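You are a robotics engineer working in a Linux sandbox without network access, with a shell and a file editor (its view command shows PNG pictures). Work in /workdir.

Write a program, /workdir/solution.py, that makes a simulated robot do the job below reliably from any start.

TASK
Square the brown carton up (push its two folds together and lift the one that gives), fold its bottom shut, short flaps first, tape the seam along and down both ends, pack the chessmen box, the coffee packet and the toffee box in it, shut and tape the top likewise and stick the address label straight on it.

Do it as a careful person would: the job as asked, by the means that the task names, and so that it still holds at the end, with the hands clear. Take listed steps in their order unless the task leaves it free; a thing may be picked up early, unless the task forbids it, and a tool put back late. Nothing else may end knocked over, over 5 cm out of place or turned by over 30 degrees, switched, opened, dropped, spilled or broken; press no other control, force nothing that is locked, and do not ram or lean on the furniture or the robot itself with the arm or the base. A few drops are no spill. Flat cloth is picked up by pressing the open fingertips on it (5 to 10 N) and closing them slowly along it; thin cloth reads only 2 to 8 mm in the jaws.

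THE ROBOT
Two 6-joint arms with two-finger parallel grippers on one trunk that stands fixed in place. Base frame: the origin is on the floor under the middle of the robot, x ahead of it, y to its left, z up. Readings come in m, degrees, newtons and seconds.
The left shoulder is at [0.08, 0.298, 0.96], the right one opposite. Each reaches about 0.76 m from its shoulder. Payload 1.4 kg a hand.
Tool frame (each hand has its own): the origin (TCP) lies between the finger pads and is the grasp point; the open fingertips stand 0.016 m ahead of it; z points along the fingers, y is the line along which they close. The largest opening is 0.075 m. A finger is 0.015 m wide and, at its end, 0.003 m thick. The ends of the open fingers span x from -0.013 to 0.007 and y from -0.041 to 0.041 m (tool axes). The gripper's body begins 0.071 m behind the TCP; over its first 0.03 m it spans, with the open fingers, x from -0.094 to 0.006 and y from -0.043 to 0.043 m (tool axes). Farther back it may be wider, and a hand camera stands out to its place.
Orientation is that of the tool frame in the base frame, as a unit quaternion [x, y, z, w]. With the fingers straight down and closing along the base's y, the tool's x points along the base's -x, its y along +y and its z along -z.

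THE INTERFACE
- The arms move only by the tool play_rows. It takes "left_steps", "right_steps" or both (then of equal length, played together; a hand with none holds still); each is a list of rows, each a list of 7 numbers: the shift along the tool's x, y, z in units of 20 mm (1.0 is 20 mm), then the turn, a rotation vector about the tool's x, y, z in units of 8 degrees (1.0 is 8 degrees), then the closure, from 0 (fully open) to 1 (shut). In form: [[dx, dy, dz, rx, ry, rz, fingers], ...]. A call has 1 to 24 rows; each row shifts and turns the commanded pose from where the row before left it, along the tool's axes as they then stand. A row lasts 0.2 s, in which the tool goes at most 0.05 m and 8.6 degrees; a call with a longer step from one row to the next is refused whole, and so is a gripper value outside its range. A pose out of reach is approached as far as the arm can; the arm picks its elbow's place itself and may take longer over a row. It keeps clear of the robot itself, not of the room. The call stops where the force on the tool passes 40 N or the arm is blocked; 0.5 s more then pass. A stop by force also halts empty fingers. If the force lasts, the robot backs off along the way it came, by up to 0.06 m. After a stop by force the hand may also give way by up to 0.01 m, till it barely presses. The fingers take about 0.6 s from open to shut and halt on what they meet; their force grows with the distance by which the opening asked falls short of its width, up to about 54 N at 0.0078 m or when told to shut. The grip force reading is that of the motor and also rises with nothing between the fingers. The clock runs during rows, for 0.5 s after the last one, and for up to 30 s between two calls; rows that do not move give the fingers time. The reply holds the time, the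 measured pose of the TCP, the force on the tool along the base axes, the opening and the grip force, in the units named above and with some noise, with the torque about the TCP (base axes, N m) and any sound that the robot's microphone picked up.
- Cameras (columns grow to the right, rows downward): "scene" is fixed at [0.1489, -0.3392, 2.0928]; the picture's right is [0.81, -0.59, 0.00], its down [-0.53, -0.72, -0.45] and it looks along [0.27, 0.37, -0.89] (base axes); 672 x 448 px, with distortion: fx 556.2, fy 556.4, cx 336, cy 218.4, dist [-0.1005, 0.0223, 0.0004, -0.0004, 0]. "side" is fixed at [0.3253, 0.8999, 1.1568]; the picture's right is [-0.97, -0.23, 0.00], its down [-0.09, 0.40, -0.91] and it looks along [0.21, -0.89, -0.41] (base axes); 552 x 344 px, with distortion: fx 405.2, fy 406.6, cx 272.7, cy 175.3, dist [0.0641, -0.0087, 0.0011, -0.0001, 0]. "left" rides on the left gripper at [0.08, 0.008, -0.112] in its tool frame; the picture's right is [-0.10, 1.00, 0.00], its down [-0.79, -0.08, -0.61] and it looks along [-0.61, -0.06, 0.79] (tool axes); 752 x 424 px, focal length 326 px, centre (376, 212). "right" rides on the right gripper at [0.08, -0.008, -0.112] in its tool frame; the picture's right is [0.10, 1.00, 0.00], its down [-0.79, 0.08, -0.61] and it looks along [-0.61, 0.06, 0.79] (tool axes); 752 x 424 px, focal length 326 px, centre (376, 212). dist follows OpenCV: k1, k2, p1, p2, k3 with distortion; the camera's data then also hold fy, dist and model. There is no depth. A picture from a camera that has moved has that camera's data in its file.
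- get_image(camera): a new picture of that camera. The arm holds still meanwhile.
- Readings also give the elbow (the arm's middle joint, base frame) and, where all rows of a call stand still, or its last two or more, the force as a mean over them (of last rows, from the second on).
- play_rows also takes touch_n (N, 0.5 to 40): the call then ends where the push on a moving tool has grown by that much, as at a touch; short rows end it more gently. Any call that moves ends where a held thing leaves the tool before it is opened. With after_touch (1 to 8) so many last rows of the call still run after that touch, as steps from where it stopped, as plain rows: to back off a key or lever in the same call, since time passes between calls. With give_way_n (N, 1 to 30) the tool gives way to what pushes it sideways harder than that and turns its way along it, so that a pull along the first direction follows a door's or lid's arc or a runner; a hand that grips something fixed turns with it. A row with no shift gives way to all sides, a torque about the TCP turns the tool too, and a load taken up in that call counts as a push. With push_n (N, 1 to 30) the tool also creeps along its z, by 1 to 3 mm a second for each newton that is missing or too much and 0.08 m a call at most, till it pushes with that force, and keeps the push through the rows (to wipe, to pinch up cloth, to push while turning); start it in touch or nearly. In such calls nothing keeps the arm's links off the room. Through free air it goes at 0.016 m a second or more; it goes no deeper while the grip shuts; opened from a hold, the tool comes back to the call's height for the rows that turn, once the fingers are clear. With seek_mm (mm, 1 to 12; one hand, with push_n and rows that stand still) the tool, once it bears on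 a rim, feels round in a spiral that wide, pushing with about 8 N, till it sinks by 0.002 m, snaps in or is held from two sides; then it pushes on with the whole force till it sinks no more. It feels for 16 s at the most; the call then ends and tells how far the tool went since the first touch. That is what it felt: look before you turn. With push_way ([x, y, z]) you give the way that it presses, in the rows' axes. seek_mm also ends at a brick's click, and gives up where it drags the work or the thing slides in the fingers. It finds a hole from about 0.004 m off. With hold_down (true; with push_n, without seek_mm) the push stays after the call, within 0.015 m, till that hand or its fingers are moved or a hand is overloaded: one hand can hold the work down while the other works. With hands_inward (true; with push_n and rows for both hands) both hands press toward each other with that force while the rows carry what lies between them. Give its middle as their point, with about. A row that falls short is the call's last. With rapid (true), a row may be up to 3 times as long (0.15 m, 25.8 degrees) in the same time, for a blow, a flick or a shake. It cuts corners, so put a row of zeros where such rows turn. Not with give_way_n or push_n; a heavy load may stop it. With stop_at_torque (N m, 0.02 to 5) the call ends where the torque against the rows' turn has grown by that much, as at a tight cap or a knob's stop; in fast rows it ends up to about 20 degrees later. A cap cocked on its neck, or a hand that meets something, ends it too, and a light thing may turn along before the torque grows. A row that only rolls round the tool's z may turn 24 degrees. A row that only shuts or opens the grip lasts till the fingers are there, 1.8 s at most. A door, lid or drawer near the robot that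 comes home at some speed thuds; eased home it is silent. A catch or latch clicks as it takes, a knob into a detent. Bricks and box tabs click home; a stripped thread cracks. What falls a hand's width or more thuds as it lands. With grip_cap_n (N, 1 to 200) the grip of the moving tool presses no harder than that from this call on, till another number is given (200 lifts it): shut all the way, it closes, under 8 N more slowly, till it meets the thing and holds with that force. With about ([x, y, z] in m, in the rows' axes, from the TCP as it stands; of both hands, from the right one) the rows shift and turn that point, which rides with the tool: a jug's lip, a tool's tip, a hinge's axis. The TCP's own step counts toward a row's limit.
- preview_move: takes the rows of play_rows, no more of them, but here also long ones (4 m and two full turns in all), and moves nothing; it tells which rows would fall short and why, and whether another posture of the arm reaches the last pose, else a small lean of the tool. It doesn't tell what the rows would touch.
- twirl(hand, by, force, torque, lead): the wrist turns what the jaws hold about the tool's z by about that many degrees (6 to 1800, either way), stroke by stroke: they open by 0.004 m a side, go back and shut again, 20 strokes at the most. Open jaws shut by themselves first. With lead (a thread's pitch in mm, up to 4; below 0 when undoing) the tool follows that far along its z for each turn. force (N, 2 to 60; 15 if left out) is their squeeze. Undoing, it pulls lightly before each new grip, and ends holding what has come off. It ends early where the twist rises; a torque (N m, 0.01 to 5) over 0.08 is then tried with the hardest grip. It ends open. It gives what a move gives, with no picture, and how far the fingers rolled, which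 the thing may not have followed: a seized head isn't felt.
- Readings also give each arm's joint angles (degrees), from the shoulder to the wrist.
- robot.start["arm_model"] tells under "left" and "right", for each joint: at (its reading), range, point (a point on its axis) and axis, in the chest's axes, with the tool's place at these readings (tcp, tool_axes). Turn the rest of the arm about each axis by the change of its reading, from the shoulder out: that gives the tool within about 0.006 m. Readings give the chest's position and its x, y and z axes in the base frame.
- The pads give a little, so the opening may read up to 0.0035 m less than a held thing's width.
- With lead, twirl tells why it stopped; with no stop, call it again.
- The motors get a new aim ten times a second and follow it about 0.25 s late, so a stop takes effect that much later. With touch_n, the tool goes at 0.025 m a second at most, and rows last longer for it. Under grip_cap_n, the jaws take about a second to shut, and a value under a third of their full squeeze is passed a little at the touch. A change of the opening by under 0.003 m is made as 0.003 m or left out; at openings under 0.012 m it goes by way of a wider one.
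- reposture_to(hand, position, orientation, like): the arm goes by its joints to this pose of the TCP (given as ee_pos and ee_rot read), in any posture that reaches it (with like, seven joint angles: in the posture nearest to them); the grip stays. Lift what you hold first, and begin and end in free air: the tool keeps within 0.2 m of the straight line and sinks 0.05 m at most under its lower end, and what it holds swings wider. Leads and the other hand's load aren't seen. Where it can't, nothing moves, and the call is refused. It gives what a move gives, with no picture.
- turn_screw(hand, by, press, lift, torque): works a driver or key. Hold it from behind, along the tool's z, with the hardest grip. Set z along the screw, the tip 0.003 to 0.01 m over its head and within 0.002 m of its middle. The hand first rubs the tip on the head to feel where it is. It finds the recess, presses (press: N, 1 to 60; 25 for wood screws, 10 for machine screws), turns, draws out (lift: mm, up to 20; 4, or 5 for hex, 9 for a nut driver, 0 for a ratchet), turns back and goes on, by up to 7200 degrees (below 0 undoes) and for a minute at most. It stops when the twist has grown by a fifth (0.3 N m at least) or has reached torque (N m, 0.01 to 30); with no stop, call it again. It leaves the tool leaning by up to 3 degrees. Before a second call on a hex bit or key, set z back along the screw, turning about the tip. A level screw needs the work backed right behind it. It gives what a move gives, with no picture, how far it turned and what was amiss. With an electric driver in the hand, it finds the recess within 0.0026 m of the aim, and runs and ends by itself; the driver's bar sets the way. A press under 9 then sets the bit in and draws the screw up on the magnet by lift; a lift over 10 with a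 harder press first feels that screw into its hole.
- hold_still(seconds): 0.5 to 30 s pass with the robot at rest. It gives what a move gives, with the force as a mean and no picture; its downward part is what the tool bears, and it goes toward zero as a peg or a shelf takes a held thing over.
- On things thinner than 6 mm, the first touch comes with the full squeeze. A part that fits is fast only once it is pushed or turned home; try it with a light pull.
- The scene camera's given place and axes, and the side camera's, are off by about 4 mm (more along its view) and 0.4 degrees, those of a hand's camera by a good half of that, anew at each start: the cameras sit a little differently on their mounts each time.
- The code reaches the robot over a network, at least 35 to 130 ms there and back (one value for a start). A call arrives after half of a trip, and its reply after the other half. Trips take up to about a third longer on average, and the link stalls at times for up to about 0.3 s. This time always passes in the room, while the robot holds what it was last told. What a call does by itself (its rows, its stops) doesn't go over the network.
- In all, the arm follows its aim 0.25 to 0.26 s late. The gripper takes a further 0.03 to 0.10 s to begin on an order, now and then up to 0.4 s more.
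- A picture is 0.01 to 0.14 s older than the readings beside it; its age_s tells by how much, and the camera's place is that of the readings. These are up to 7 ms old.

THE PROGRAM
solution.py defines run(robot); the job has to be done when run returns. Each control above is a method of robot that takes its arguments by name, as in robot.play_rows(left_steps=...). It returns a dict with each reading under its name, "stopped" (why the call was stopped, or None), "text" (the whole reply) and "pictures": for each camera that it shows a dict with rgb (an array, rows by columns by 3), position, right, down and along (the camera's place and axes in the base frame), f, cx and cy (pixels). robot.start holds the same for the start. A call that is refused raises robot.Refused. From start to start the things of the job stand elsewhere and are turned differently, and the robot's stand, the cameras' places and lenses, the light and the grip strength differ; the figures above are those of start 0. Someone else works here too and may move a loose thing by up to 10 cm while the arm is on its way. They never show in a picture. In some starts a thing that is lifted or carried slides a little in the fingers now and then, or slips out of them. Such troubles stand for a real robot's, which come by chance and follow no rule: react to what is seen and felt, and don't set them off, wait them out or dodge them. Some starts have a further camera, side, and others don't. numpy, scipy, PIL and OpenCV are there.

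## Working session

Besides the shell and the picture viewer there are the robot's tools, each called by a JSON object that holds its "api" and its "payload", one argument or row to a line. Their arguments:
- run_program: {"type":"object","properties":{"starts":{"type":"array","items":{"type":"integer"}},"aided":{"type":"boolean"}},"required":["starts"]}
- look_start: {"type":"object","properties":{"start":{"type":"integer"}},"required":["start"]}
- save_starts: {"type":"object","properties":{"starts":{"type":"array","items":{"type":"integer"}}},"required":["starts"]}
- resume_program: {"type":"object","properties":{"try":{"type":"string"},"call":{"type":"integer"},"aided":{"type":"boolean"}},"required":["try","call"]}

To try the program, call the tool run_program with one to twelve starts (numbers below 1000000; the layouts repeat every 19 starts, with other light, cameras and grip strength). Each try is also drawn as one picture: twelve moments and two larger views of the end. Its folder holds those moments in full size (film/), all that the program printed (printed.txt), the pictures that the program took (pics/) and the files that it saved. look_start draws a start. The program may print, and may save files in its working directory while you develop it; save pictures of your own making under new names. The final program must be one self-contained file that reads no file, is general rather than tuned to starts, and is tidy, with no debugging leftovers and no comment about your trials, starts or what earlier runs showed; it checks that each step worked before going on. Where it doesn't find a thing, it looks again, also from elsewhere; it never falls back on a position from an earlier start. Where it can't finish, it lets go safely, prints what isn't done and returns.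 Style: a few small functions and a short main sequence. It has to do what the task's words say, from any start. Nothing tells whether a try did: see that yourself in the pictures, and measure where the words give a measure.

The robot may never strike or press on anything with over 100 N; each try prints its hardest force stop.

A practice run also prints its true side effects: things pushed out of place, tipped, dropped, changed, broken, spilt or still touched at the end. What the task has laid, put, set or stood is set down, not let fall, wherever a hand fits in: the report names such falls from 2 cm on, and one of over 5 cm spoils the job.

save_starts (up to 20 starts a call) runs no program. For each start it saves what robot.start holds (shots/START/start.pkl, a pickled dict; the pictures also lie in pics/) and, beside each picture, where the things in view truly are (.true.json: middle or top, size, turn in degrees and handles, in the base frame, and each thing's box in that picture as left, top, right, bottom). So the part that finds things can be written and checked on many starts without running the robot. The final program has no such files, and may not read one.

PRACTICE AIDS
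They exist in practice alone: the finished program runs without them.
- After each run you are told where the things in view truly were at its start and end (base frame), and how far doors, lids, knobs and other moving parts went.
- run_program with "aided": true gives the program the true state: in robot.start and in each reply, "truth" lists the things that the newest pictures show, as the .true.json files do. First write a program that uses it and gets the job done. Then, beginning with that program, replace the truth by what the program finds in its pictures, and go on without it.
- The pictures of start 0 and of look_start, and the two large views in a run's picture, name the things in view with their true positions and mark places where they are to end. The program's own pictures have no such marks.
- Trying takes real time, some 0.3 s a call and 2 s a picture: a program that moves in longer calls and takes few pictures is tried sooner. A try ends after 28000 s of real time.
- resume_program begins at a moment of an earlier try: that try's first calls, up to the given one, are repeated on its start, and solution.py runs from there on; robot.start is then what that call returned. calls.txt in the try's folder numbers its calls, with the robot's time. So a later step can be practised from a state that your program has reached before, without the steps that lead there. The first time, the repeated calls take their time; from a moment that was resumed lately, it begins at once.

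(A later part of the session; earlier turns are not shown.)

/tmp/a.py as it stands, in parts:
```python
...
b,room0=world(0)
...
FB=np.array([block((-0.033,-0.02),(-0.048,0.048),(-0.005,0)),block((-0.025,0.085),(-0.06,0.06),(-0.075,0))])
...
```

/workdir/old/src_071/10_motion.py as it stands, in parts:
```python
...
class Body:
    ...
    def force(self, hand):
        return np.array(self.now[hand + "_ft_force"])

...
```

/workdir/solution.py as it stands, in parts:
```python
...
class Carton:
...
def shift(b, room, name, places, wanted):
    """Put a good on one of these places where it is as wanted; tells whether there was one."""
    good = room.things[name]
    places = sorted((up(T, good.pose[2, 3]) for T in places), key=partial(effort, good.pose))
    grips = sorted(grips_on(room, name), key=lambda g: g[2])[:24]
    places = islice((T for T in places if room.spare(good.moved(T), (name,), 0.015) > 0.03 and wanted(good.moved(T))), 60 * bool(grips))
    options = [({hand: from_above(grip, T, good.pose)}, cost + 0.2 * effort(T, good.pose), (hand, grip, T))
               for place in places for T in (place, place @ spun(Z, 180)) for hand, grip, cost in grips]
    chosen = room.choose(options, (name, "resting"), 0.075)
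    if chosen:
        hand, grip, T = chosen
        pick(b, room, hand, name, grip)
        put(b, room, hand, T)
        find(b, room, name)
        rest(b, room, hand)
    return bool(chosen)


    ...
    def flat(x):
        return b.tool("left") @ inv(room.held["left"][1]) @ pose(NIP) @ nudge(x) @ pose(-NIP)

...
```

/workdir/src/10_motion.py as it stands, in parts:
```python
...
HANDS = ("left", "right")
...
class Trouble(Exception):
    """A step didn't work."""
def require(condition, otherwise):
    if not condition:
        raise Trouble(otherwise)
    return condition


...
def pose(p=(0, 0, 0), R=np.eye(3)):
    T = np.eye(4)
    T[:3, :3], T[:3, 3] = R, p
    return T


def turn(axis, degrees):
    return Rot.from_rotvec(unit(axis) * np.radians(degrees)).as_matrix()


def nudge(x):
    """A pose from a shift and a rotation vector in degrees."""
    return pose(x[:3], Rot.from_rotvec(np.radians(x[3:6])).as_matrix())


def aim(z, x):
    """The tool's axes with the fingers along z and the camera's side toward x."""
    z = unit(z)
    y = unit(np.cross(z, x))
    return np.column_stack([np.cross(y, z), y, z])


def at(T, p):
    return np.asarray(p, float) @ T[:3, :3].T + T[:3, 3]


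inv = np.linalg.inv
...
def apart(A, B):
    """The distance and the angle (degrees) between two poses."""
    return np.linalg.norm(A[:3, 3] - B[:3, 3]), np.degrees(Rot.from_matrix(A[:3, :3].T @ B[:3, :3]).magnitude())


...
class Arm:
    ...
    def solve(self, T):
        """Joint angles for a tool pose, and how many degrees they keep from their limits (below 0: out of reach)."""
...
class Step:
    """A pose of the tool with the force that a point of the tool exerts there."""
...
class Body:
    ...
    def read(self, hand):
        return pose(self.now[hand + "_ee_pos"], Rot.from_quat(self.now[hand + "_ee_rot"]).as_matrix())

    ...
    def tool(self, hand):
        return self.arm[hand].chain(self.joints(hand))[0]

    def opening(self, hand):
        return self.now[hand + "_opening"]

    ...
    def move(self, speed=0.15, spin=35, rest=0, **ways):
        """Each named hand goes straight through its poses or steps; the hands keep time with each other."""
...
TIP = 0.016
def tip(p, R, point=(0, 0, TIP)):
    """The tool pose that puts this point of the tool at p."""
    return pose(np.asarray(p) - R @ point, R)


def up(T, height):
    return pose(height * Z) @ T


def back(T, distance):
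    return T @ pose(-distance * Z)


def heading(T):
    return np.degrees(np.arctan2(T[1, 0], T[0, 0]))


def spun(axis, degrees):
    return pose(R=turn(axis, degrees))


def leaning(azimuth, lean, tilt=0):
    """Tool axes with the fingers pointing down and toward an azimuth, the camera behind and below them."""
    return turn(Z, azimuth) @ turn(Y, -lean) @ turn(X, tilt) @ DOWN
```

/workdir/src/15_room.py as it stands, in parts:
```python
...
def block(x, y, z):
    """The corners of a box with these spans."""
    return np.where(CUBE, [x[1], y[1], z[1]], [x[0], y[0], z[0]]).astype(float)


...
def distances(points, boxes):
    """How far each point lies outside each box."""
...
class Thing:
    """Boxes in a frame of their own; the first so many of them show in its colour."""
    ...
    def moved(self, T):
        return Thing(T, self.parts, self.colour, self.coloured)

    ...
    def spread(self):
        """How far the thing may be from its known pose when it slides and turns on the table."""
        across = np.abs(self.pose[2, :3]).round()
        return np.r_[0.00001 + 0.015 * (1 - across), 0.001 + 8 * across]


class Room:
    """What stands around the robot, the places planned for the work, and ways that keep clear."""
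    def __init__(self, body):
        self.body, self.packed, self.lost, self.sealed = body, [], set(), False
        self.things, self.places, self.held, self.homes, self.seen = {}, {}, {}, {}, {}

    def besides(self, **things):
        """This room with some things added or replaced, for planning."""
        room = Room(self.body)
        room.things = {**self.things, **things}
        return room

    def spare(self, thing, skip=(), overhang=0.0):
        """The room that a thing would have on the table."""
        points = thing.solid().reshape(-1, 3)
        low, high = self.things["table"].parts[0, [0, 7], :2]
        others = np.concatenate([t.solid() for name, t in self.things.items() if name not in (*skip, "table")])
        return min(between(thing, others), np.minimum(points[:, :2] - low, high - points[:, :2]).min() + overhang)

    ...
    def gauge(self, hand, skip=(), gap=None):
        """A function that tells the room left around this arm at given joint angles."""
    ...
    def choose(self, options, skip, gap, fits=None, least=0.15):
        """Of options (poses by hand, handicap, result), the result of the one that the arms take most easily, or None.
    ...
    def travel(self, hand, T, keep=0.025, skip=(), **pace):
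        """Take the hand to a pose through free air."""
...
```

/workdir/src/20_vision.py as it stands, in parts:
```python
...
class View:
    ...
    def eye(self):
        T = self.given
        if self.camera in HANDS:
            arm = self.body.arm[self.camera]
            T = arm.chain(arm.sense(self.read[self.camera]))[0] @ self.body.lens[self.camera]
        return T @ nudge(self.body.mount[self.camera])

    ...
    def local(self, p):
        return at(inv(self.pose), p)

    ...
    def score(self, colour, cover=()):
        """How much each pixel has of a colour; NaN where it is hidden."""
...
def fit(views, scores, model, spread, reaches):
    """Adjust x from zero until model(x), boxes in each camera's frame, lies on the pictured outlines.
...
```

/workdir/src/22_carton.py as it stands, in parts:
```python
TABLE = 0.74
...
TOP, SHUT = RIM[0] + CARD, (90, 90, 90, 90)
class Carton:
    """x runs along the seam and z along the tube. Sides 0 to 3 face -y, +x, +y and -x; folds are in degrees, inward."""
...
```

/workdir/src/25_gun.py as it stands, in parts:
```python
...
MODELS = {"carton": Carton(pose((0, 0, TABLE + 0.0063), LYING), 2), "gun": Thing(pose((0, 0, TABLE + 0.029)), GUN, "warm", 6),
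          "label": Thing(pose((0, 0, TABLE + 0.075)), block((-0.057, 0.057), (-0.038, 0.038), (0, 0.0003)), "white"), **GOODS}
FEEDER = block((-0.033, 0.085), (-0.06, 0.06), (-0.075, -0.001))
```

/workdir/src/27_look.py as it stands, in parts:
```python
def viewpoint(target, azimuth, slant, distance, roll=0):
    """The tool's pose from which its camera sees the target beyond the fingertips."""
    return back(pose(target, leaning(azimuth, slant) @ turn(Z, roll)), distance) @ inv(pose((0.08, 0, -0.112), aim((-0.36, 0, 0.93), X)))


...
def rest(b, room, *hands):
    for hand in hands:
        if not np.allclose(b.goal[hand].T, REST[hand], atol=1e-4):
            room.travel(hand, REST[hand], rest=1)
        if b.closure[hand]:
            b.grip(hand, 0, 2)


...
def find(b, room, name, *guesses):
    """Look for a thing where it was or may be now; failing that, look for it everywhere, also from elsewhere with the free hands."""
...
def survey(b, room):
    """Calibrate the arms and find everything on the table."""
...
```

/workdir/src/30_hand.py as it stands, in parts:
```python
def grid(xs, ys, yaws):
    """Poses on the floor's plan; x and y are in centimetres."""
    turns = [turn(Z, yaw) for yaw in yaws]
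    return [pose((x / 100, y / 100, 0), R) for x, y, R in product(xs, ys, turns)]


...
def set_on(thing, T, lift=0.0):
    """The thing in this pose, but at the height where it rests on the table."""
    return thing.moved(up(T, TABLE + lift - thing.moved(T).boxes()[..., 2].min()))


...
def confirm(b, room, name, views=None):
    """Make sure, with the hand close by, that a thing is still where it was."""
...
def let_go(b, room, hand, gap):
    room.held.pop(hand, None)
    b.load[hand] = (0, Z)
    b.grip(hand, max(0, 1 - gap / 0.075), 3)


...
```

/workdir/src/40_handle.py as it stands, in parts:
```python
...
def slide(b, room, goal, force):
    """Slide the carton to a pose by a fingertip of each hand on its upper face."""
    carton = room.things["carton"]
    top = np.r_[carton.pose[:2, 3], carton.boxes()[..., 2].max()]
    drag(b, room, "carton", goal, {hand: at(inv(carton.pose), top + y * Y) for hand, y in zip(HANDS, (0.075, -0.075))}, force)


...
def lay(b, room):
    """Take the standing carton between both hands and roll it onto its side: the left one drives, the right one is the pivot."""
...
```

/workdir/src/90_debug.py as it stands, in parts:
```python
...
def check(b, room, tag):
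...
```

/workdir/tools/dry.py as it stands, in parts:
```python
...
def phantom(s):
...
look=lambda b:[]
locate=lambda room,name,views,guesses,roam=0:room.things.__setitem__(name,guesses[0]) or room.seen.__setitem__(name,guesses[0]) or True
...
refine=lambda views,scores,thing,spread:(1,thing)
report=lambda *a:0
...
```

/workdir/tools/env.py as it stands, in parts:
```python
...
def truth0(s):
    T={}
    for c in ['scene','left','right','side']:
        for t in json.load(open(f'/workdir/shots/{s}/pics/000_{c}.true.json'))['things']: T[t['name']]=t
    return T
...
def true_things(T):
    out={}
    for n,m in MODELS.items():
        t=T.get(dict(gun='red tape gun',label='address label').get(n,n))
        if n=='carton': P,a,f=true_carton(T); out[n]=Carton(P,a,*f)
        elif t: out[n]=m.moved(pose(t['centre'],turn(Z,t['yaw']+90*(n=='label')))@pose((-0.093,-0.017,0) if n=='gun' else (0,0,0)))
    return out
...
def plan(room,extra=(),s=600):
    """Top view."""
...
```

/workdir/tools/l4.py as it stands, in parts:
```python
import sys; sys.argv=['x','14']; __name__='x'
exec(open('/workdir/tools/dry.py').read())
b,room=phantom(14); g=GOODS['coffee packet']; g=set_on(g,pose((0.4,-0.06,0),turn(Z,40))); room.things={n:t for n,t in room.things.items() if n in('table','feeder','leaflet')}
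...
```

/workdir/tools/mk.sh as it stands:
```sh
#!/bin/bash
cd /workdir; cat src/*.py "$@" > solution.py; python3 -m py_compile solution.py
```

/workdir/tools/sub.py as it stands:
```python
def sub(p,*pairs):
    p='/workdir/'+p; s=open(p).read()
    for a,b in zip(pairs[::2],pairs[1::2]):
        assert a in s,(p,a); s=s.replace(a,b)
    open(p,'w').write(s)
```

```bash
cd /workdir && cat > /tmp/b.py <<'EOF'
exec(open('/tmp/a.py').read().split("for az,p in")[0])
HINGE=np.array([-0.0285,0.038,0]); I=np.eye(4)
def pinch(hand,azimuth,T,bend=0,twist=0,x=0.011):
    M=np.diag([1,1 if hand=='left' else -1,1,1.])
    return T@M@pose(HINGE,turn(X,twist)@turn(Y,bend))@tip(-x*X,turn(Z,-azimuth)@aim(X,-Y),(-0.018,0,0))@M
def ease(room,h,P,skip,gap=0.03):
    room.ease=(0,0); room.choose([({h:P},0,1)],skip,gap,least=0.01); return room.ease[0]
AL=(40,50,60,70,80); BE=(22,30,38,45); RO=(0,10,20,30)
for be in BE:
    o=[]
    for ro in (0,30):
        for al in AL:
            P=pinch('left',al,I,be,ro); Q=up(P,-0.0006*(be-22))
            lo=min(distances(at(T,F+g*Y),FB).min() for T,g in ((Q,0.015),(P,0.015),(P,0.01),(P,0.005),(P,0))); hi=distances(at(Q,F*(1,-1,1)-0.015*Y),FB).min()
            A=at(pinch('left',al,I),G); o.append(f'{lo*1000:2.0f}/{hi*1000:2.0f}/{((A[:,0]>-0.057)&(A[:,1]<0.038)).sum()}')
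        o.append('|')
    print(be,*o)
Ls={s:true_things(truth0(s))['label'].pose for s in (0,1,2,4,5,7,9,10,13,14,17,18)}
for k,(d,a) in enumerate(((0.024,-12),(0.016,-22),(0.04,0),(0.024,12))): Ls[140+k]=Ls[14]@pose((0.026+d,0,0),turn(Z,a))@pose(-0.026*X)
for s,L in Ls.items():
  row=[]
  for h,cp in (('left',pose((0.42,0.18,0),turn(Z,10))),('right',pose((0.4,0.125,0),turn(Z,48)))):
    room=Room(b); room.things=dict(table=room0.things['table'],carton=set_on(Carton(np.eye(4),90,SHUT,SHUT),cp))
    def ok(be,ro,al):
        P=pinch(h,al,L,be,ro); Q=up(P,-0.0006*(be-22)); return ease(room,h,[Q,back(Q,0.035),up(P,0.04)],())>0.4
    row+=[h[0]]+[''.join(next((str(ro//10) for ro in RO if ok(be,ro,al)),'.') for al in AL) for be in BE]
  print(f'{s:3d} {L[0,3]:.2f} {L[1,3]:.2f} {heading(L):3.0f}',*row)
for x,y,yaw in ((0.4,0.125,48),(0.44,0.125,48),(0.4,0.125,25),(0.44,0.125,25),(0.42,0.18,5)):
  Cn=room.things['carton']=set_on(Carton(np.eye(4),90,SHUT,SHUT),pose((x,y,0),turn(Z,yaw)))
  print('lay',x,y,yaw,*[h[0]+' '+' '.join(''.join(next((str(ro//10) for ro in RO if ease(room,h,[pinch(h,al,Cn.pose@pose((dx,0.022,TOP+z+0.0013*ro)),be,ro) for dx,z in ((0.025,0.11),(0.025,0.06),(0,0.012))],('fingers',),0.012)>0.4),'.') for al in AL) for be in BE) for h in HANDS])
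EOF
python3 /tmp/b.py
```

```text
22  4/17/457  7/18/404  5/16/345  3/14/280  1/12/214 |  4/ 3/457  6/ 5/404  7/ 8/345  5/12/280  3/14/214 |
30  5/12/457  7/13/404  5/11/345  4/ 9/280  1/ 6/214 |  3/-1/457  6/ 1/404  7/ 3/345  6/ 7/280  4/10/214 |
38  5/ 7/457  7/ 9/404  5/ 6/345  4/ 3/280  1/ 1/214 |  2/-2/457  5/-2/404  6/-1/345  7/ 2/280  5/ 5/214 |
45  5/ 3/457  7/ 4/404  6/ 1/345  4/-1/280  1/-4/214 |  2/-4/457  4/-2/404  6/-2/345  7/-2/280  5/ 1/214 |
  0 0.44 -0.09   6 l 233.. 133.. 323.. .33.. r 11012 00012 00011 00011
  1 0.37 -0.31   8 l ...22 ...32 ..... ..... r ..123 00123 00023 00023
  2 0.31 -0.16  -2 l ....3 ..322 ..322 ....3 r ..... ..... ....2 ..211
  4 0.26 -0.20   0 l ..... ..... ..... ..... r ..... ..... ..... .....
  5 0.31 -0.09  -8 l ..... ..33. .123. .223. r ....3 ....2 ....2 ....2
  7 0.26 -0.20   5 l ..... ..... ..... ..... r ..... ..... ..... .....
  9 0.30 -0.26   0 l ....3 ..322 ....3 ..... r ..... ....2 ...12 ..001
 10 0.45 -0.04   3 l ..... ..... ..... ..... r 11111 00001 00001 00001
 13 0.26 -0.09  11 l ..... ..... ..... ..... r ..... ..... ..... ...21
 14 0.23 -0.18  -4 l ..... ..... ..... ..... r ..... ..... ..... .....
 17 0.37 -0.08 -31 l ..... 33.33 33..3 33..3 r ..... ..... ..... .....
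 18 0.39 -0.14  32 l ..... ..... ..... ..... r 01123 00023 00023 00013
140 0.25 -0.17 -16 l ....3 ...22 ...12 ...22 r ..... ..... ..... .....
141 0.25 -0.17 -26 l ....3 ..322 .1112 .1112 r ..... ..... ..... .....
142 0.27 -0.18  -4 l ....3 ....2 ....3 ..... r ..... ..... ..... .....
143 0.25 -0.18   8 l ..... ..... ..... ..... r ..... ..... ..... .....
lay 0.4 0.125 48 l ...33 ....3 ..... ..... r 1111. 111.. 111.. 111..
lay 0.44 0.125 48 l ..222 ...32 ..... ..... r 111.. 111.. 11... 11...
lay 0.4 0.125 25 l 33321 23221 22221 .2211 r 11112 11122 11122 11122
lay 0.44 0.125 25 l 22111 11111 11111 21111 r 11112 11122 11122 11122
lay 0.42 0.18 5 l 00012 00012 00011 00011 r 11112 11122 21122 32222
```

```bash
cd /workdir && cat > src/60_label.py <<'EOF'


STRIP = 0.0285
STUCK, HINGE = pose((0, 0.015, TOP)), np.array([-STRIP, 0.038, 0])


def mirrored(hand, T):
    """Poses that are given for the left hand, as this hand takes them."""
    M = np.diag([1, 1 if hand == "left" else -1, 1, 1])
    return M @ T @ M


def pinch(hand, azimuth):
    """The tool's pose in the label's frame, with the jaws on a corner of its free end."""
    return mirrored(hand, tip(HINGE - (0.011 + 0.0001 * max(0, azimuth - 70)) * X, turn(Z, -azimuth) @ aim(X, -Y), (-0.018, 0, 0)))


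def peeling(hand, bend, twist):
    """Poses of the label's bent-up end as it rises about the other end, and last above that."""
    tipped = tip(-HINGE, turn(X, twist), -HINGE)
    arc = [tipped @ tip(HINGE + 3 * STRIP * (X - turn(Y, slope) @ X), turn(Y, bend), HINGE) for slope in np.linspace(9 - twist / 5, bend + 10, 4)]
    return mirrored(hand, arc + [up(arc[-1], 0.04)])


def taking(hand, bend, twist):
    """Likewise, but first as the fingers come under that end and bend it up."""
    bent = mirrored(hand, tip(HINGE, turn(X, twist) @ turn(Y, bend), HINGE))
    return np.array([up(bent, 0.0006 * (24 - bend)), bent, *peeling(hand, bend, twist)[1:]])


def easiest(room, hand, azimuth, T, way, skip, least):
    """The easiest bend and twist with which a hand can take the label's end along this way over the pose T, or None."""
    options = []
    for bend, twist in product((22, 30, 38), range(10 * (azimuth > 70), 31, 10)):
        poses = T @ way(hand, bend, twist) @ pinch(hand, azimuth)
        options.append(({hand: [back(poses[0], 0.035), *poses]}, abs(bend - 28) / 100 + twist / 60, (bend, twist)))
    return room.choose(options, ("label", "feeder", *skip), 0.03, least=least)


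PINCHES = [(hand, azimuth) for azimuth in (50, 60, 40, 70, 80, 90) for hand in HANDS[::-1]]


def wiper(place, azimuth, x, y=0.0, z=0.0):
    return place @ tip((x, y, z), leaning(azimuth, 50), (0.007, 0, TIP))


def label_plan(room, pinches, least):
    """A hand and its grip on the label, its ways over the feeder and the carton, and the other hand's azimuth there; or None."""
    place = room.things["carton"].pose @ STUCK
    for hand, azimuth in pinches:
        wipes = [({HANDS[hand == "left"]: [wiper(place, a, *p) for p in ((0.02, -0.08 * np.sign(a), 0.03), (0.05,), (-0.05,))]}, abs(abs(a) - 95) / 400, a)
                 for a in np.arange(30, 131, 10) * (1 if hand == "left" else -1)]
        if ((lay := easiest(room, hand, azimuth, place, peeling, ["fingers"], least)) and (wiping := room.choose(wipes, ("label", "fingers"), 0.03, least=least))
                and (take := easiest(room, hand, azimuth, room.things["label"].pose, taking, [], least))):
            room.why = (hand, azimuth, take, lay, wiping)  # dbg
            return hand, pinch(hand, azimuth), taking(hand, *take), peeling(hand, *lay)[::-1], wiping
    return None


def push_feeder(b, room):
    """Push the feeder's left corner a little away from the trunk."""
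    label = room.things["label"].pose
    ways = [(hand, lean, [label @ tip((x, 0.054, z), turn(Y, lean) @ R) for x, z in ((-0.042, 0.03), (-0.042, -0.014), (0.008, -0.014), (-0.015, -0.014), (-0.015, 0.04))])
            for lean in (8, 15, 22) for hand, R in zip(HANDS, (leaning(-90, 35), leaning(90, 0)))]
    hand, way = require(room.choose([({hand: way}, lean / 50, (hand, way)) for hand, lean, way in ways], ("label", "feeder"), 0), "the feeder is out of reach")
    print("push feeder", hand, room.ease)  # dbg
    b.closure[hand] = 1
    room.travel(hand, way[0], keep=0.015, rest=1)
    room.homes["label"] = confirm(b, room, "label").pose
    b.move(**{hand: [way[1], Step(way[2], 6 * label[:3, 0]), *way[3:]]}, speed=0.04)
    rest(b, room, hand)
    find(b, room, "label")


def ready_label(b, room):
    """Slide the feeder or the carton, if need be, to where the hands have room for the label."""
    def pinches(least):
        return [p for p in PINCHES if easiest(room, *p, room.things["label"].pose, taking, ["carton"], least)]

    if all(azimuth > 80 for _, azimuth in pinches(0.4)) and "label" not in room.homes:
        push_feeder(b, room)
    usable = require(pinches(0.2), "the label is out of reach")
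    for _ in range(4):
        if plan := label_plan(room, usable, 0.2):
            return plan
        carton = room.things["carton"]
        goals = sorted((up(T, carton.pose[2, 3]) for T in grid(range(38, 49, 2), range(10, 29, 3), range(0, 51, 10))), key=partial(effort, carton.pose))
        goals = (c for least in (0.7, 0.3) for c in map(carton.moved, goals) if room.spare(c, ("carton",), 0.05) > 0.015 and label_plan(room.besides(carton=c), usable, least))
        slide(b, room, require(next(goals, None), "there is no room to stick the label on").pose, 10)
    raise Trouble("the carton doesn't slide")


def take_label(b, room, hand, grip, way):
    if hand == "left":
        room.travel("right", pose((0.36, -0.46, 0.98), leaning(30, 20)))
    b.closure[hand] = 0.57
    room.travel(hand, back(room.things["label"].pose @ way[0] @ grip, 0.035), keep=0.015, rest=2)
    way = list(confirm(b, room, "label").pose @ way @ grip)
    b.move(**{hand: [back(way[0], 0.03), *way[:2]]}, speed=0.03, rest=1)
    check(b, room, "under")
    b.grip(hand, 1, 3, grip_cap_n=200)
    check(b, room, "pinched")
    room.held[hand] = ("label", grip)
    b.move(**{hand: way[2:]}, speed=0.05)


def hanging(T, droop):
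    """The label as strips that hang from its near end; T is its pose if it were flat."""
    T, strips = T @ pose(-2 * STRIP * X), []
    for share in (0, 1, 0.45, 0.1):
        T = T @ spun(Y, share * droop)
        strips.append(at(T, block((0, STRIP), (-0.038, 0.038), (0, 0.0003))))
        T = T @ pose(STRIP * X)
    return np.array(strips)


def seen_pinch(b, room, hand, views):
    """The grip in which the pictures show the label."""
    def fitted(droop):
        return fit(views, [v.score("white") for v in views], lambda x: [v.local(hanging(b.tool(hand) @ nudge(x) @ inv(grip), droop + x[6])) for v in views],
                   np.array([0.004, 0.002, 0.004, 3, 5, 3, 5]), (0.02, 0.012, 0.006, 0.003, 0.003))

    grip = room.held[hand][1]
    x, met = max(map(fitted, (-15, -5, 5, 15)), key=lambda found: found[1])
    report(room, "label", MODELS["label"].moved(pose(hanging(b.tool(hand) @ nudge(x) @ inv(grip), 8).mean((0, 1)), (b.tool(hand) @ nudge(x) @ inv(grip))[:3, :3])), met, 0)  # dbg
    print("   hangs", (x * [1e3, 1e3, 1e3, 1, 1, 1, 1]).round(1), [round(d + fitted(d)[0][6]) for d in (-15, -5, 5, 15)])  # dbg
    if met <= 0.45 and locate(room, "label", look(b), [room.things["label"]]):
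        let_go(b, room, hand, 0.03)
    require(met > 0.45, "the label isn't in the fingers")
    return grip @ inv(nudge(x))


def stick_label(b, room, hand, way, wiping):
    """Lay the label down, far end first, hold it with the other hand's fingertips while this one lets go, and wipe it flat."""
    other, side = HANDS[hand == "left"], np.sign(wiping)
    hover = room.things["carton"].pose @ STUCK @ way[0]
    room.travel(hand, hover @ room.held[hand][1], keep=0.04)
    b.closure[other] = 0
    sights = [(viewpoint(at(hover, -0.02 * Z), side * azimuth, slant, 0.34, roll), slant / 30 - azimuth / 100) for azimuth, slant, roll in product(range(30, 111, 20), (30, 40, 48, 56), range(-60, 61, 30))]
    room.travel(other, require(room.choose([({other: [T]}, cost, [T]) for T, cost in sights], (), 0.075, lambda way: room.gauge(other)(b.arm[other].solve(*way)[0]) / 0.03), "the label can't be looked at")[0], rest=2)
    print("   sight", room.ease)  # dbg
    views = look(b)
    grip, place = seen_pinch(b, room, hand, [v for v in views if v.camera != hand]), confirm(b, room, "carton", views).pose @ STUCK
    way, finger = list(place @ way @ grip), partial(wiper, place, wiping)
    b.closure[other] = 0.6
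    room.travel(other, finger(0.02, -0.1 * side, 0.03))
    b.move(**{hand: way}, speed=0.04)
    check(b, room, "laid")
    b.move(**{other: [finger(0.03, -0.025 * side, 0.03), finger(0.03, -0.025 * side), Step(finger(0.03, -0.025 * side), -8 * Z)]}, speed=0.06, rest=2)
    let_go(b, room, hand, 0.014)
    del room.things["label"]
    b.move(**{hand: back(way[-1], 0.04)}, speed=0.02)
    check(b, room, "out")
    rest(b, room, hand)
    b.move(**{other: [Step(finger(-0.04, 0.012 * side), -8 * Z), finger(-0.04, 0.012 * side), finger(-0.04, z=0.015), finger(0.05, z=0.015), finger(0.05),
                      Step(finger(0.05), -8 * Z), Step(finger(-0.05), -8 * Z), finger(-0.05), finger(-0.05, z=0.03)]}, speed=0.05)
    rest(b, room, other)
    check(b, room, "wiped")


def address(b, room):
    """Stick the label on, and see that it is straight."""
    if "label" in room.things:
        if not room.held:
            room.labelling = ready_label(b, room)
            print("label", room.why)  # dbg
            take_label(b, room, *room.labelling[:3])
        stick_label(b, room, room.labelling[0], *room.labelling[3:])
    place, views = MODELS["label"].moved(find(b, room, "carton").pose @ STUCK), look(b)
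    met, label = refine(views, [v.score("white") for v in views], place, place.spread())
    report(room, "label", label, met, 0)  # dbg
    print("   label off", np.round(apart(label.pose, place.pose), 3))  # dbg
    require(met > 0.5 and apart(label.pose, place.pose)[1] < 8, "the label isn't straight on the carton")
EOF
cat tools/dry.py tools/dryall.sh
```

```text
"""dry.py LAYOUTS [first last] [-v]: runs the steps on a phantom robot."""
exec(open('/workdir/tools/env.py').read())
import time,io,contextlib
VERB='-v' in sys.argv; A=[a for a in sys.argv[1:] if a[0]!='-']
def phantom(s):
    b,room=world(s); b.now=dict(b.now); Q={}
    def setp(h,T): Q[h]=b.arm[h].solve(T)[0]; b.goal[h]=Step(T)
    for h in HANDS: setp(h,REST[h])
    b.joints=lambda h:Q[h]; b.opening=lambda h:room.things[room.held[h][0]].size[1]*(room.held[h][0]!='label') if h in room.held else 0.075*(1-b.closure[h])
    b.wait=lambda s:None; b.W={}; b.rows=0
    def note(k,v,where):
        if v<b.W.get(k,(99,))[0]: b.W[k]=(v,where)
    def play(tracks,**o):
        st=[f for f in traceback.extract_stack() if '/src/' in f.filename and not any(x in f.filename for x in('10_','15_','80_'))]; where='/'.join(f'{f.name}:{f.lineno}' for f in st[-2:])
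        G={h:room.gauge(h,('carton','fingers',*HANDS,*[n for n in room.things if n in MODELS and st and st[-1].name in('pick','put','clamp','let_go')])) for h in tracks}
        for steps in zip(*tracks.values()):
            b.rows+=1
            for h,s_ in zip(tracks,steps):
                b.arm[h].order(s_.T,s_.wrench); Q[h],m=b.arm[h].solve(s_.T); note('m'+h[0],m,where); b.goal[h]=s_
            for h in tracks:
                if h not in room.held or st and st[-1].name not in('pick','put'): note('room',G[h](Q[h])*1000,h[0]+' '+where)
            (c1,r1),(c2,r2)=(room.shape(h,Q[h]) for h in HANDS); note('arms',(cdist(c1,c2)-r1[:,None]-r2).min()*1000,where)
        b.heard+='rip'+'snap'*('tape_far_end' in where and b.heard=='')
    room.seen['carton']=room.things['carton']; b.play=play; b.dry=lambda tag:None
    return b,room
look=lambda b:[]
locate=lambda room,name,views,guesses,roam=0:room.things.__setitem__(name,guesses[0]) or room.seen.__setitem__(name,guesses[0]) or True
actual_grip=lambda v,t:TAPING
View=lambda *a:0
bare_spots=lambda *a:0
level_fingertip=lambda *a:0.003
refine=lambda views,scores,thing,spread:(1,thing)
report=lambda *a:0
held_label=lambda b,room,v:b.tool("left")@inv(room.held["left"][1])
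def clamp(b,hand,width,force=0): b.grip(hand,1,6); b.clamped[hand]=width
_lead=lead_roller
def lead_roller(*a,**k):
    p=_lead(*a,**k); return p-0.02*Z*(p[0]>0.135)
_put=put
def put(b,room,hand,T):
    print('  put',hand,room.held[hand][0],room.things[room.held[hand][0]].pose[:2,3].round(2),'->',T[:2,3].round(2),round(heading(T)),room.ease); _put(b,room,hand,T)
_drag=drag
def drag(b,room,name,goal,spots,force):
    print('  drag',*spots,name,room.things[name].pose[:2,3].round(2),round(heading(room.things[name].pose)),'->',goal[:2,3].round(2),round(heading(goal))); _drag(b,room,name,goal,spots,force)
if __name__=='__main__':
  for s in map(int,A[0].split(',')):
    b,room=phantom(s); print('#### layout',s)
    for k,(text,step) in list(enumerate(STEPS))[1:int(A[1])+1 if len(A)>1 else 99]:
        b.W={}; t=time.time(); err_=None
        try: free_hands(b,room); review(b,room); step(b,room)
        except Trouble as e: err_=str(e)+' @ '+'/'.join(f'{f.name}:{f.lineno}' for f in traceback.extract_tb(sys.exc_info()[2]) if '/src/' in f.filename)
        bad={k_:(round(v),w) for k_,(v,w) in b.W.items() if VERB or v<dict(arms=22,room=5).get(k_,3)}
        if bad or err_ or VERB or time.time()-t>8: print(f' {k} {text[:14]} {time.time()-t:.0f}s',*[f'{k_}={v}({w})' for k_,(v,w) in bad.items()],'!! '+err_ if err_ else '')
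        if err_: break
    print('  rows',b.rows)
#!/bin/bash
cd /workdir; python3 tools/dry.py ${1:-16,0,1,2,3,4} $3 > /tmp/a.txt 2>&1 & python3 tools/dry.py ${2:-5,7,8,11,13,14} $3 > /tmp/b.txt 2>&1; wait; cat /tmp/a.txt /tmp/b.txt | grep -v "put left gun \[\(.*\)\] -> \[\1\]" | grep -v "span\|low way 0\|bring right 0\|label off\|arms=[89](address\|arms=2[01]\|put left gun\|hangs\|rows\|^ *[0-9]* shut and tape .*s arms=1[5-9](tape:[0-9a-z:/]*) *$" | sed 's/chessmen box/chess/; s/coffee packet/coffee/; s/toffee box/toffee/; s/place //; s/ \+/ /g; s/0\././g; s/\[ /[/g; s/put right/R/; s/put left/L/' | tr '\n' ';' | sed 's/#### layout/\n##/g'; echo
```

```bash
cd /workdir && python3 - <<'EOF'
import re
p='/workdir/tools/dry.py'; s=open(p).read()
s=s.replace('held_label=lambda b,room,v:b.tool("left")@inv(room.held["left"][1])','''seen_pinch=lambda b,room,hand,v:room.held[hand][1]
_push=push_feeder
def push_feeder(b,room):
    _push(b,room); T=room.things['label'].pose@pose((0.048,0,0),turn(Z,-13))@pose(-0.026*X)
    room.things.update(label=MODELS['label'].moved(T),feeder=Thing(T,FEEDER))''')
open(p,'w').write(s)
EOF
cat > tools/drylabel.py <<'EOF'
"""drylabel.py LAYOUTS: the label step alone on the phantom (numbers over 18: random feeders)."""
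__name__='x'; exec(open('/workdir/tools/dry.py').read())
for s in eval(A[0]):
    b,room=phantom([0,1,2,3,4,5,7,8,11,13,14,16][s%12]); rng=np.random.default_rng(s)
    L=true_things(truth0(s))['label'].pose if s<19 else pose((rng.uniform(0.24,0.46),rng.uniform(-0.31,-0.06),0.815),turn(Z,rng.normal(0,14)))
    room.things={k:room.things[k] for k in ('table','leaflet')}
    room.things.update(label=MODELS['label'].moved(L),feeder=Thing(L,FEEDER),carton=set_on(Carton(np.eye(4),90,SHUT,SHUT),pose((0.4,0.125+0.03*(L[1,3]>-0.07),0),turn(Z,48))))
    room.seen['carton']=room.things['carton']; t=time.time(); out=io.StringIO(); e=''
    with contextlib.redirect_stdout(out):
        try: address(b,room)
        except Trouble as x: e='!! '+str(x)+' @ '+'/'.join(f'{f.name}:{f.lineno}' for f in traceback.extract_tb(sys.exc_info()[2]) if '/src/' in f.filename)
    print(re.sub(r'np.int64| +(?= )','',f'{s} {L[0,3]:.2f} {L[1,3]:.2f} {heading(L):.0f} {time.time()-t:.0f}s '+';'.join(l.split('->')[-1] for l in out.getvalue().split('\n') if 'off' not in l and 'sight (1.0' not in l)),*[f'{k}={v:.0f}({w})' for k,(v,w) in b.W.items() if v<dict(arms=20,room=4).get(k,3)],e,flush=True)
EOF
(python3 tools/drylabel.py "range(0,10)" > /tmp/a.txt 2>&1 & python3 tools/drylabel.py "range(10,19)" > /tmp/b.txt 2>&1; wait; cat /tmp/a.txt /tmp/b.txt)
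```

```text
0 0.44 -0.09 6 1s label ('right', 50, (30, 0), (30, 20), (-90)); sight (0.8, 0.3); room=-32(r address:167/take_label:104) arms=17(address:168/stick_label:149) 
1 0.37 -0.31 8 1s label ('right', 50, (38, 0), (30, 20), (-90)); sight (0.84, 0.3); room=-36(r address:167/take_label:104) arms=17(address:168/stick_label:149) 
2 0.31 -0.16 -2 1s label ('right', 60, (38, 30), (30, 20), (-90)); sight (0.88, 0.3); room=-37(r address:167/take_label:104) arms=17(address:168/stick_label:149) 
3 0.36 -0.28 2 1s label ('right', 50, (38, 0), (30, 20), (-90)); sight (0.62, 0.3); room=-36(r address:167/take_label:104) arms=17(address:168/stick_label:149) 
4 0.26 -0.20 0 1s push feeder left (1.0, 0.16);label ('left', 70, (30, 20), (22, 30), (50)); arms=9(address:168/stick_label:149) room=-37(l address:167/take_label:104) 
5 0.31 -0.09 -8 1s label ('right', 70, (38, 30), (22, 20), (-90)); sight (0.87, 0.3); room=-37(r address:167/take_label:104) arms=14(address:168/stick_label:149) 
6 0.35 -0.15 0 1s label ('right', 50, (38, 0), (30, 20), (-90)); sight (0.64, 0.3); room=-36(r address:167/take_label:104) arms=17(address:168/stick_label:149) 
7 0.26 -0.20 5 1s push feeder right (1.0, 0.16);label ('left', 70, (30, 30), (22, 30), (60)); room=-37(l address:167/take_label:104) arms=11(address:168/stick_label:149) 
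8 0.44 -0.13 8 1s label ('right', 50, (30, 0), (30, 20), (-90)); sight (0.63, 0.3); room=-32(r address:167/take_label:104) arms=17(address:168/stick_label:149) 
9 0.30 -0.26 0 1s label ('left', 70, (30, 30), (22, 30), (60)); sight (0.76, 0.1); room=-37(l address:167/take_label:104) arms=11(address:168/stick_label:149) 
10 0.45 -0.04 3 1s label ('right', 50, (38, 0), (30, 20), (-90)); sight (0.52, 0.3); room=-36(r address:167/take_label:104) arms=17(address:168/stick_label:149) 
11 0.46 -0.15 0 1s label ('right', 50, (30, 0), (30, 20), (-90)); sight (0.77, 0.3); room=-32(r address:167/take_label:104) arms=17(address:168/stick_label:149) 
12 0.41 -0.15 0 1s label ('right', 50, (30, 0), (30, 20), (-90)); sight (0.8, 0.3); room=-32(r address:167/take_label:104) arms=17(address:168/stick_label:149) 
Traceback (most recent call last):
  File "/workdir/tools/drylabel.py", line 10, in <module>
    try: address(b,room)
         ~~~~~~~^^^^^^^^
  File "/workdir/src/60_label.py", line 165, in address
    room.labelling = ready_label(b, room)
                     ~~~~~~~~~~~^^^^^^^^^
  File "/workdir/src/60_label.py", line 89, in ready_label
    slide(b, room, require(next(goals, None), "there is no room to stick the label on").pose, 10)
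                           ~~~~^^^^^^^^^^^^^
  File "/workdir/src/60_label.py", line 88, in <genexpr>
    goals = (c for least in (0.7, 0.3) for c in map(carton.moved, goals) if room.spare(c, ("carton",), 0.05) > 0.015 and label_plan(room.besides(carton=c), usable, least))
                                                ~~~^^^^^^^^^^^^^^^^^^^^^
ValueError: generator already executing
```

```bash
cd /workdir && cat > /tmp/e.py <<'EOF'
exec(open('/workdir/tools/sub.py').read())
p='/workdir/src/60_label.py'
s=open(p).read()
a,z=s.index('def easiest'),s.index('def push_feeder')
s=s[:a]+'''def easiest(room, hand, azimuth, T, way, least, *skip):
    """This way of the label's end over the pose T, with the bend and twist that suit the hand best; or None."""
    options = []
    for bend, twist in product((22, 30, 38), (0, 10, 20, 30)):
        poses = T @ way(hand, bend, twist) @ pinch(hand, azimuth)
        options.append(({hand: [back(poses[0], 0.035), *poses]}, abs(bend - 28) / 60 + twist / 45, list(way(hand, bend, twist))))
    return room.choose(options, ("label", "feeder", *skip), 0.03 if way is taking else 0.005, least=least)


PINCHES = [(hand, azimuth) for azimuth in (50, 60, 40, 70, 80, 90) for hand in HANDS[::-1]]


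def wiper(place, azimuth, x, y=0.0, z=0.0):
    """A fingertip on the label; y counts toward its own arm."""
    return place @ tip((x, -y * np.sign(azimuth), z), leaning(azimuth, 50), (0.007, 0, TIP))


def label_plan(room, pinches, least):
    """Which hand takes and lays the label, and how, and from where the other one wipes it; or None."""
    for hand, azimuth in pinches:
        other, spot = HANDS[hand == "left"], mirrored(hand, STUCK)
        place = room.things["carton"].pose @ spot
        wipes = [({other: [wiper(place, a, *p) for p in ((0.04, 0.08, 0.03), (0.05,), (-0.05,))]}, abs(abs(a) - 95) / 400, a) for a in np.arange(40, 131, 10) * np.sign(spot[1, 3])]
        if ((lay := easiest(room, hand, azimuth, place, peeling, least)) and (wiping := room.choose(wipes, ("label", "fingers"), 0.03, least=least))
                and (take := easiest(room, hand, azimuth, room.things["label"].pose, taking, least))):
            room.why = (hand, azimuth, *(Rot.from_matrix(w[1][:3, :3]).as_euler("XYZ", degrees=True)[1::-1].round() for w in (take, lay)), wiping)  # dbg
            return SimpleNamespace(hand=hand, other=other, spot=spot, grip=pinch(hand, azimuth), take=take, lay=lay[::-1], wiping=wiping)
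    return None


'''+s[z:]
a,z=s.index('def take_label'),s.index('def hanging')
s=s[:a]+'''def take_label(b, room, plan):
    hand = plan.hand
    if hand == "left":
        room.travel("right", pose((0.36, -0.46, 0.98), leaning(30, 20)))
    b.closure[hand] = 0.57
    room.travel(hand, back(room.things["label"].pose @ plan.take[0] @ plan.grip, 0.035), keep=0.015, rest=2)
    way = list(confirm(b, room, "label").pose @ plan.take @ plan.grip)
    b.move(**{hand: [back(way[0], 0.03), *way[:2]]}, speed=0.03, rest=1)
    check(b, room, "under")
    b.grip(hand, 1, 3, grip_cap_n=200)
    check(b, room, "pinched")
    room.held[hand] = ("label", plan.grip)
    b.move(**{hand: way[2:]}, speed=0.05)


'''+s[z:]
s=s[:s.index('def stick_label')]+'''def lay_label(b, room, plan):
    """Look at the label in the hand and lay it on the carton, far end first."""
    hand, other = plan.hand, plan.other
    hover = room.things["carton"].pose @ plan.spot @ plan.lay[0]
    room.travel(hand, hover @ plan.grip, keep=0.04)
    b.closure[other] = 0
    sights = [(viewpoint(at(hover, -0.02 * Z), np.sign(plan.wiping) * azimuth, slant, 0.34, roll), slant / 100 - azimuth / 100)
              for azimuth, slant, roll in product(range(30, 111, 20), (30, 40, 48, 56), range(-60, 61, 30))]
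    room.travel(other, require(room.choose([({other: [T, back(T, -0.015)]}, cost, [T]) for T, cost in sights], (), 0.075), "the label can't be looked at")[0], rest=2)
    print("   sight", room.ease)  # dbg
    views = look(b)
    grip, place = seen_pinch(b, room, hand, [v for v in views if v.camera != hand]), confirm(b, room, "carton", views).pose @ plan.spot
    b.closure[other] = 0.6
    room.travel(other, wiper(place, plan.wiping, 0.04, 0.1, 0.03))
    b.move(**{hand: list(place @ plan.lay @ grip)}, speed=0.04)
    check(b, room, "laid")


def wipe_label(b, room, plan):
    """Hold the label down with the other hand's fingertips while the first lets go, and wipe it flat."""
    hand, other, finger = plan.hand, plan.other, partial(wiper, room.things["carton"].pose @ plan.spot, plan.wiping)
    b.move(**{other: [finger(0.04, 0.022, 0.03), finger(0.04, 0.022), Step(finger(0.04, 0.022), -8 * Z)]}, speed=0.06, rest=2)
    let_go(b, room, hand, 0.014)
    del room.things["label"]
    b.move(**{hand: back(b.goal[hand].T, 0.04)}, speed=0.02)
    check(b, room, "out")
    rest(b, room, hand)
    b.move(**{other: [Step(finger(-0.04, -0.012), -8 * Z), finger(-0.04, -0.012), finger(-0.04, z=0.015), finger(0.05, z=0.015), finger(0.05),
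                      Step(finger(0.05), -8 * Z), Step(finger(-0.05), -8 * Z), finger(-0.05), finger(-0.05, z=0.03)]}, speed=0.05)
    rest(b, room, other)
    check(b, room, "wiped")


def address(b, room):
    """Stick the label on, and see that it is straight."""
    if "label" in room.things:
        if not room.held:
            room.labelling = ready_label(b, room)
            print("label", *room.why)  # dbg
            take_label(b, room, room.labelling)
        lay_label(b, room, room.labelling)
        wipe_label(b, room, room.labelling)
    place, views = MODELS["label"].moved(find(b, room, "carton").pose @ room.labelling.spot), look(b)
    met, label = refine(views, [v.score("white") for v in views], place, place.spread())
    report(room, "label", label, met, 0)  # dbg
    print("   label off", np.round(apart(label.pose, place.pose), 3))  # dbg
    require(met > 0.5 and apart(label.pose, place.pose)[1] < 8, "the label isn't straight on the carton")
'''
s=s.replace('pose((0, 0.015, TOP))','pose((0, 0.025, TOP))')
s=s.replace('''        goals = sorted((up(T''','''        places = sorted((up(T''').replace('map(carton.moved, goals)','map(carton.moved, places)')
open(p,'w').write(s)
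sub('/workdir/src/10_motion.py','product\n\n','product\nfrom types import SimpleNamespace\n\n')
sub('/workdir/src/15_room.py','self.lost, self.sealed = body, [], set(), False','self.lost, self.sealed, self.labelling = body, [], set(), False, None')
EOF
python3 /tmp/e.py; sed -i 's/if v<dict(arms=20,room=4).get(k,3)\]/if v<dict(arms=20,room=4).get(k,3) and v>-25]/' tools/drylabel.py
(python3 tools/drylabel.py "range(0,13)" > /tmp/a.txt 2>&1 & python3 tools/drylabel.py "range(13,26)" > /tmp/b.txt 2>&1; wait; cat /tmp/a.txt /tmp/b.txt)
```

```text
Traceback (most recent call last):
  File "/workdir/tools/drylabel.py", line 10, in <module>
    try: address(b,room)
         ~~~~~~~^^^^^^^^
  File "/workdir/src/60_label.py", line 172, in address
    room.labelling = ready_label(b, room)
                     ~~~~~~~~~~~^^^^^^^^^
  File "/workdir/src/60_label.py", line 81, in ready_label
    if all(azimuth > 80 for _, azimuth in pinches(0.4)) and "label" not in room.homes:
                                          ~~~~~~~^^^^^
  File "/workdir/src/60_label.py", line 79, in pinches
    return [p for p in PINCHES if easiest(room, *p, room.things["label"].pose, taking, ["carton"], least)]
                                  ~~~~~~~^^^^^^^^^^^^^^^^^^^^^^^^^^^^^^^^^^^^^^^^^^^^^^^^^^^^^^^^^^^^^^^^
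  File "/workdir/src/60_label.py", line 37, in easiest
    return room.choose(options, ("label", "feeder", *skip), 0.03 if way is taking else 0.005, least=least)
           ~~~~~~~~~~~^^^^^^^^^^^^^^^^^^^^^^^^^^^^^^^^^^^^^^^^^^^^^^^^^^^^^^^^^^^^^^^^^^^^^^^^^^^^^^^^^^^^
  File "/workdir/src/15_room.py", line 144, in choose
    ease, needed, postures = 1, max(least, best + handicap), []
                                ~~~^^^^^^^^^^^^^^^^^^^^^^^^
TypeError: '>' not supported between instances of 'float' and 'list'
Traceback (most recent call last):
  File "/workdir/tools/drylabel.py", line 10, in <module>
    try: address(b,room)
         ~~~~~~~^^^^^^^^
  File "/workdir/src/60_label.py", line 172, in address
    room.labelling = ready_label(b, room)
                     ~~~~~~~~~~~^^^^^^^^^
  File "/workdir/src/60_label.py", line 81, in ready_label
    if all(azimuth > 80 for _, azimuth in pinches(0.4)) and "label" not in room.homes:
                                          ~~~~~~~^^^^^
  File "/workdir/src/60_label.py", line 79, in pinches
    return [p for p in PINCHES if easiest(room, *p, room.things["label"].pose, taking, ["carton"], least)]
                                  ~~~~~~~^^^^^^^^^^^^^^^^^^^^^^^^^^^^^^^^^^^^^^^^^^^^^^^^^^^^^^^^^^^^^^^^
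  File "/workdir/src/60_label.py", line 37, in easiest
    return room.choose(options, ("label", "feeder", *skip), 0.03 if way is taking else 0.005, least=least)
           ~~~~~~~~~~~^^^^^^^^^^^^^^^^^^^^^^^^^^^^^^^^^^^^^^^^^^^^^^^^^^^^^^^^^^^^^^^^^^^^^^^^^^^^^^^^^^^^
  File "/workdir/src/15_room.py", line 144, in choose
    ease, needed, postures = 1, max(least, best + handicap), []
                                ~~~^^^^^^^^^^^^^^^^^^^^^^^^
TypeError: '>' not supported between instances of 'float' and 'list'Traceback (most recent call last):
  File "/tmp/e.py", line 104, in <module>
    sub('/workdir/src/10_motion.py','product\n\n','product\nfrom types import SimpleNamespace\n\n')
    ~~~^^^^^^^^^^^^^^^^^^^^^^^^^^^^^^^^^^^^^^^^^^^^^^^^^^^^^^^^^^^^^^^^^^^^^^^^^^^^^^^^^^^^^^^^^^^^
  File "<string>", line 2, in sub
FileNotFoundError: [Errno 2] No such file or directory: '/workdir//workdir/src/10_motion.py'
```

```bash
cd /workdir && cat tools/sub.py && python3 - <<'EOF'
exec(open('/workdir/tools/sub.py').read())
sub('src/10_motion.py','product\n\n','product\nfrom types import SimpleNamespace\n\n')
sub('src/15_room.py','self.lost, self.sealed = body, [], set(), False','self.lost, self.sealed, self.labelling = body, [], set(), False, None')
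sub('src/60_label.py','taking, ["carton"], least)','taking, least, "carton")')
EOF
(python3 tools/drylabel.py "range(0,13)" > /tmp/a.txt 2>&1 & python3 tools/drylabel.py "range(13,26)" > /tmp/b.txt 2>&1; wait; cat /tmp/a.txt /tmp/b.txt | grep -v "~~\|\^^" | head -40)
```

```text
def sub(p,*pairs):
    p='/workdir/'+p; s=open(p).read()
    for a,b in zip(pairs[::2],pairs[1::2]):
        assert a in s,(p,a); s=s.replace(a,b)
    open(p,'w').write(s)
0 0.44 -0.09 6 1s label right 50 [30. -0.] [ 30. -10.] -90.0; arms=16(address:176/wipe_label:156) 
1 0.37 -0.31 8 1s label right 50 [38. -0.] [ 30. -10.] -90.0; arms=16(address:176/wipe_label:156) 
2 0.31 -0.16 -2 1s label right 60 [ 38. -30.] [ 30. -10.] -90.0; arms=16(address:176/wipe_label:156) 
3 0.36 -0.28 2 1s label right 50 [38. -0.] [ 30. -10.] -90.0; arms=16(address:176/wipe_label:156) 
4 0.26 -0.20 0 1s push feeder left (1.0, 0.16);label left 70 [30. 20.] [22. 30.] 50.0; arms=6(address:176/wipe_label:156) 
5 0.31 -0.09 -8 1s label right 70 [ 30. -30.] [ 22. -30.] -90.0; sight (0.94, -0.4); arms=10(address:176/wipe_label:156) 
6 0.35 -0.15 0 1s label right 50 [38. -0.] [ 30. -10.] -90.0; arms=16(address:176/wipe_label:156) 
7 0.26 -0.20 5 1s push feeder right (1.0, 0.16);label left 70 [30. 20.] [22. 30.] 50.0; arms=6(address:176/wipe_label:156) 
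8 0.44 -0.13 8 1s label right 50 [30. -0.] [ 30. -10.] -90.0; arms=16(address:176/wipe_label:156) 
9 0.30 -0.26 0 1s label left 70 [30. 20.] [22. 30.] 50.0; arms=6(address:176/wipe_label:156) 
10 0.45 -0.04 3 1s label right 50 [38. -0.] [ 30. -10.] -90.0; sight (0.8, -0.4); arms=16(address:176/wipe_label:156) 
11 0.46 -0.15 0 1s label right 50 [30. -0.] [ 30. -10.] -90.0; arms=16(address:176/wipe_label:156) 
12 0.41 -0.15 0 1s label right 50 [30. -0.] [ 30. -10.] -90.0; arms=16(address:176/wipe_label:156) 
13 0.26 -0.09 11 1s [0.4 0.13] 40;label right 80 [ 38. -30.] [ 22. -20.] -90.0; arms=10(address:176/wipe_label:156) 
14 0.23 -0.18 -4 1s push feeder right (1.0, 0.16);label left 70 [30. 20.] [22. 30.] 50.0; arms=6(address:176/wipe_label:156) 
15 0.43 -0.26 -5 1s label right 50 [38. -0.] [ 30. -10.] -90.0; arms=16(address:176/wipe_label:156) 
16 0.35 -0.26 0 1s label right 50 [38. -0.] [ 30. -10.] -90.0; arms=16(address:176/wipe_label:156) 
17 0.37 -0.08 -31 5s [0.38 0.19] 30;label left 50 [38. 30.] [38. 30.] 60.0; 
18 0.39 -0.14 32 1s label right 50 [ 30. -10.] [ 30. -10.] -90.0; arms=16(address:176/wipe_label:156) 
19 0.33 -0.08 6 1s label right 50 [ 38. -30.] [ 30. -10.] -90.0; arms=16(address:176/wipe_label:156) 
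20 0.30 -0.19 20 1s label right 50 [38. -0.] [ 30. -10.] -90.0; arms=16(address:176/wipe_label:156) 
21 0.41 -0.16 -25 1s label right 50 [ 38. -30.] [ 30. -10.] -90.0; sight (0.99, -0.4); arms=16(address:176/wipe_label:156) 
22 0.32 -0.26 -18 1s label left 70 [30. 10.] [22. 30.] 50.0; arms=6(address:176/wipe_label:156) 
23 0.39 -0.15 -1 1s label right 50 [38. -0.] [ 30. -10.] -90.0; arms=16(address:176/wipe_label:156) 
24 0.31 -0.21 -16 1s label left 80 [30. 20.] [22. 30.] 50.0; arms=6(address:176/wipe_label:156) 
25 0.28 -0.31 -7 1s label left 80 [30. 20.] [30. 30.] 50.0; sight (0.97, -0.54); arms=13(address:176/wipe_label:156) 
```

```bash
cd /workdir && cat > exp/l2.py <<'EOF'


def say(b, room, tag):
    look(b)
    T = {t["name"]: t for t in b.robot.truth}
    t, f = T.get("address label"), T.get("label feeder", {})
    print(tag, b.robot.n, t and (t["centre"], t["yaw"], t.get("tilt")), f.get("centre"), f.get("yaw"))


def check(b, room, tag):
    h = room.labelling.hand
    say(b, room, f"{tag} {np.round((at(b.tool(h), TIP * Z) - at(b.goal[h].T, TIP * Z)) * 1000)} F={b.force(h).round()} o={b.opening(h)}")


def test(b, room):
    survey(b, room)
    say(b, room, "start")
    flat = room.things["carton"]
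    room.things["carton"] = set_on(Carton(np.eye(4), 90, SHUT, SHUT), pose((0.4, 0.16, 0), turn(Z, 35)))
    plan = room.labelling = ready_label(b, room)
    room.things["carton"] = flat
    print("label", *room.why)
    take_label(b, room, plan)
    say(b, room, "taken")
    plan.spot, plan.lay = inv(flat.pose) @ pose((0.4, 0.15, TABLE + 0.0115), turn(Z, 25)), peeling(plan.hand, 30, 28)[::-1]
    lay_label(b, room, plan)
    wipe_label(b, room, plan)
    T = room.things["carton"].pose @ plan.spot
    print("wanted", T[:3, 3], heading(T) - 90)
EOF
tools/mk.sh exp/l2.py; sed -i 's/(c1,r1),(c2,r2)=(room.shape(h,Q\[h\]) for h in HANDS)/(c1,r1),(c2,r2)=((room.besides() if room.labelling and "label" in room.things else room).shape(h,Q[h]) for h in HANDS)/' tools/dry.py; python3 tools/drylabel.py "[0,4,5,13,25]"
```

```text
0 0.44 -0.09 6 1s label right 50 [30. -0.] [ 30. -10.] -90.0; 
4 0.26 -0.20 0 1s push feeder left (1.0, 0.16);label left 70 [30. 20.] [22. 30.] 50.0; arms=16(ready_label:82/push_feeder:69) 
5 0.31 -0.09 -8 1s label right 70 [ 30. -30.] [ 22. -30.] -90.0; sight (0.94, -0.4); 
13 0.26 -0.09 11 1s [0.4 0.13] 40;label right 80 [ 38. -30.] [ 22. -20.] -90.0; 
25 0.28 -0.31 -7 1s label left 80 [30. 20.] [30. 30.] 50.0; sight (0.97, -0.54); 
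```

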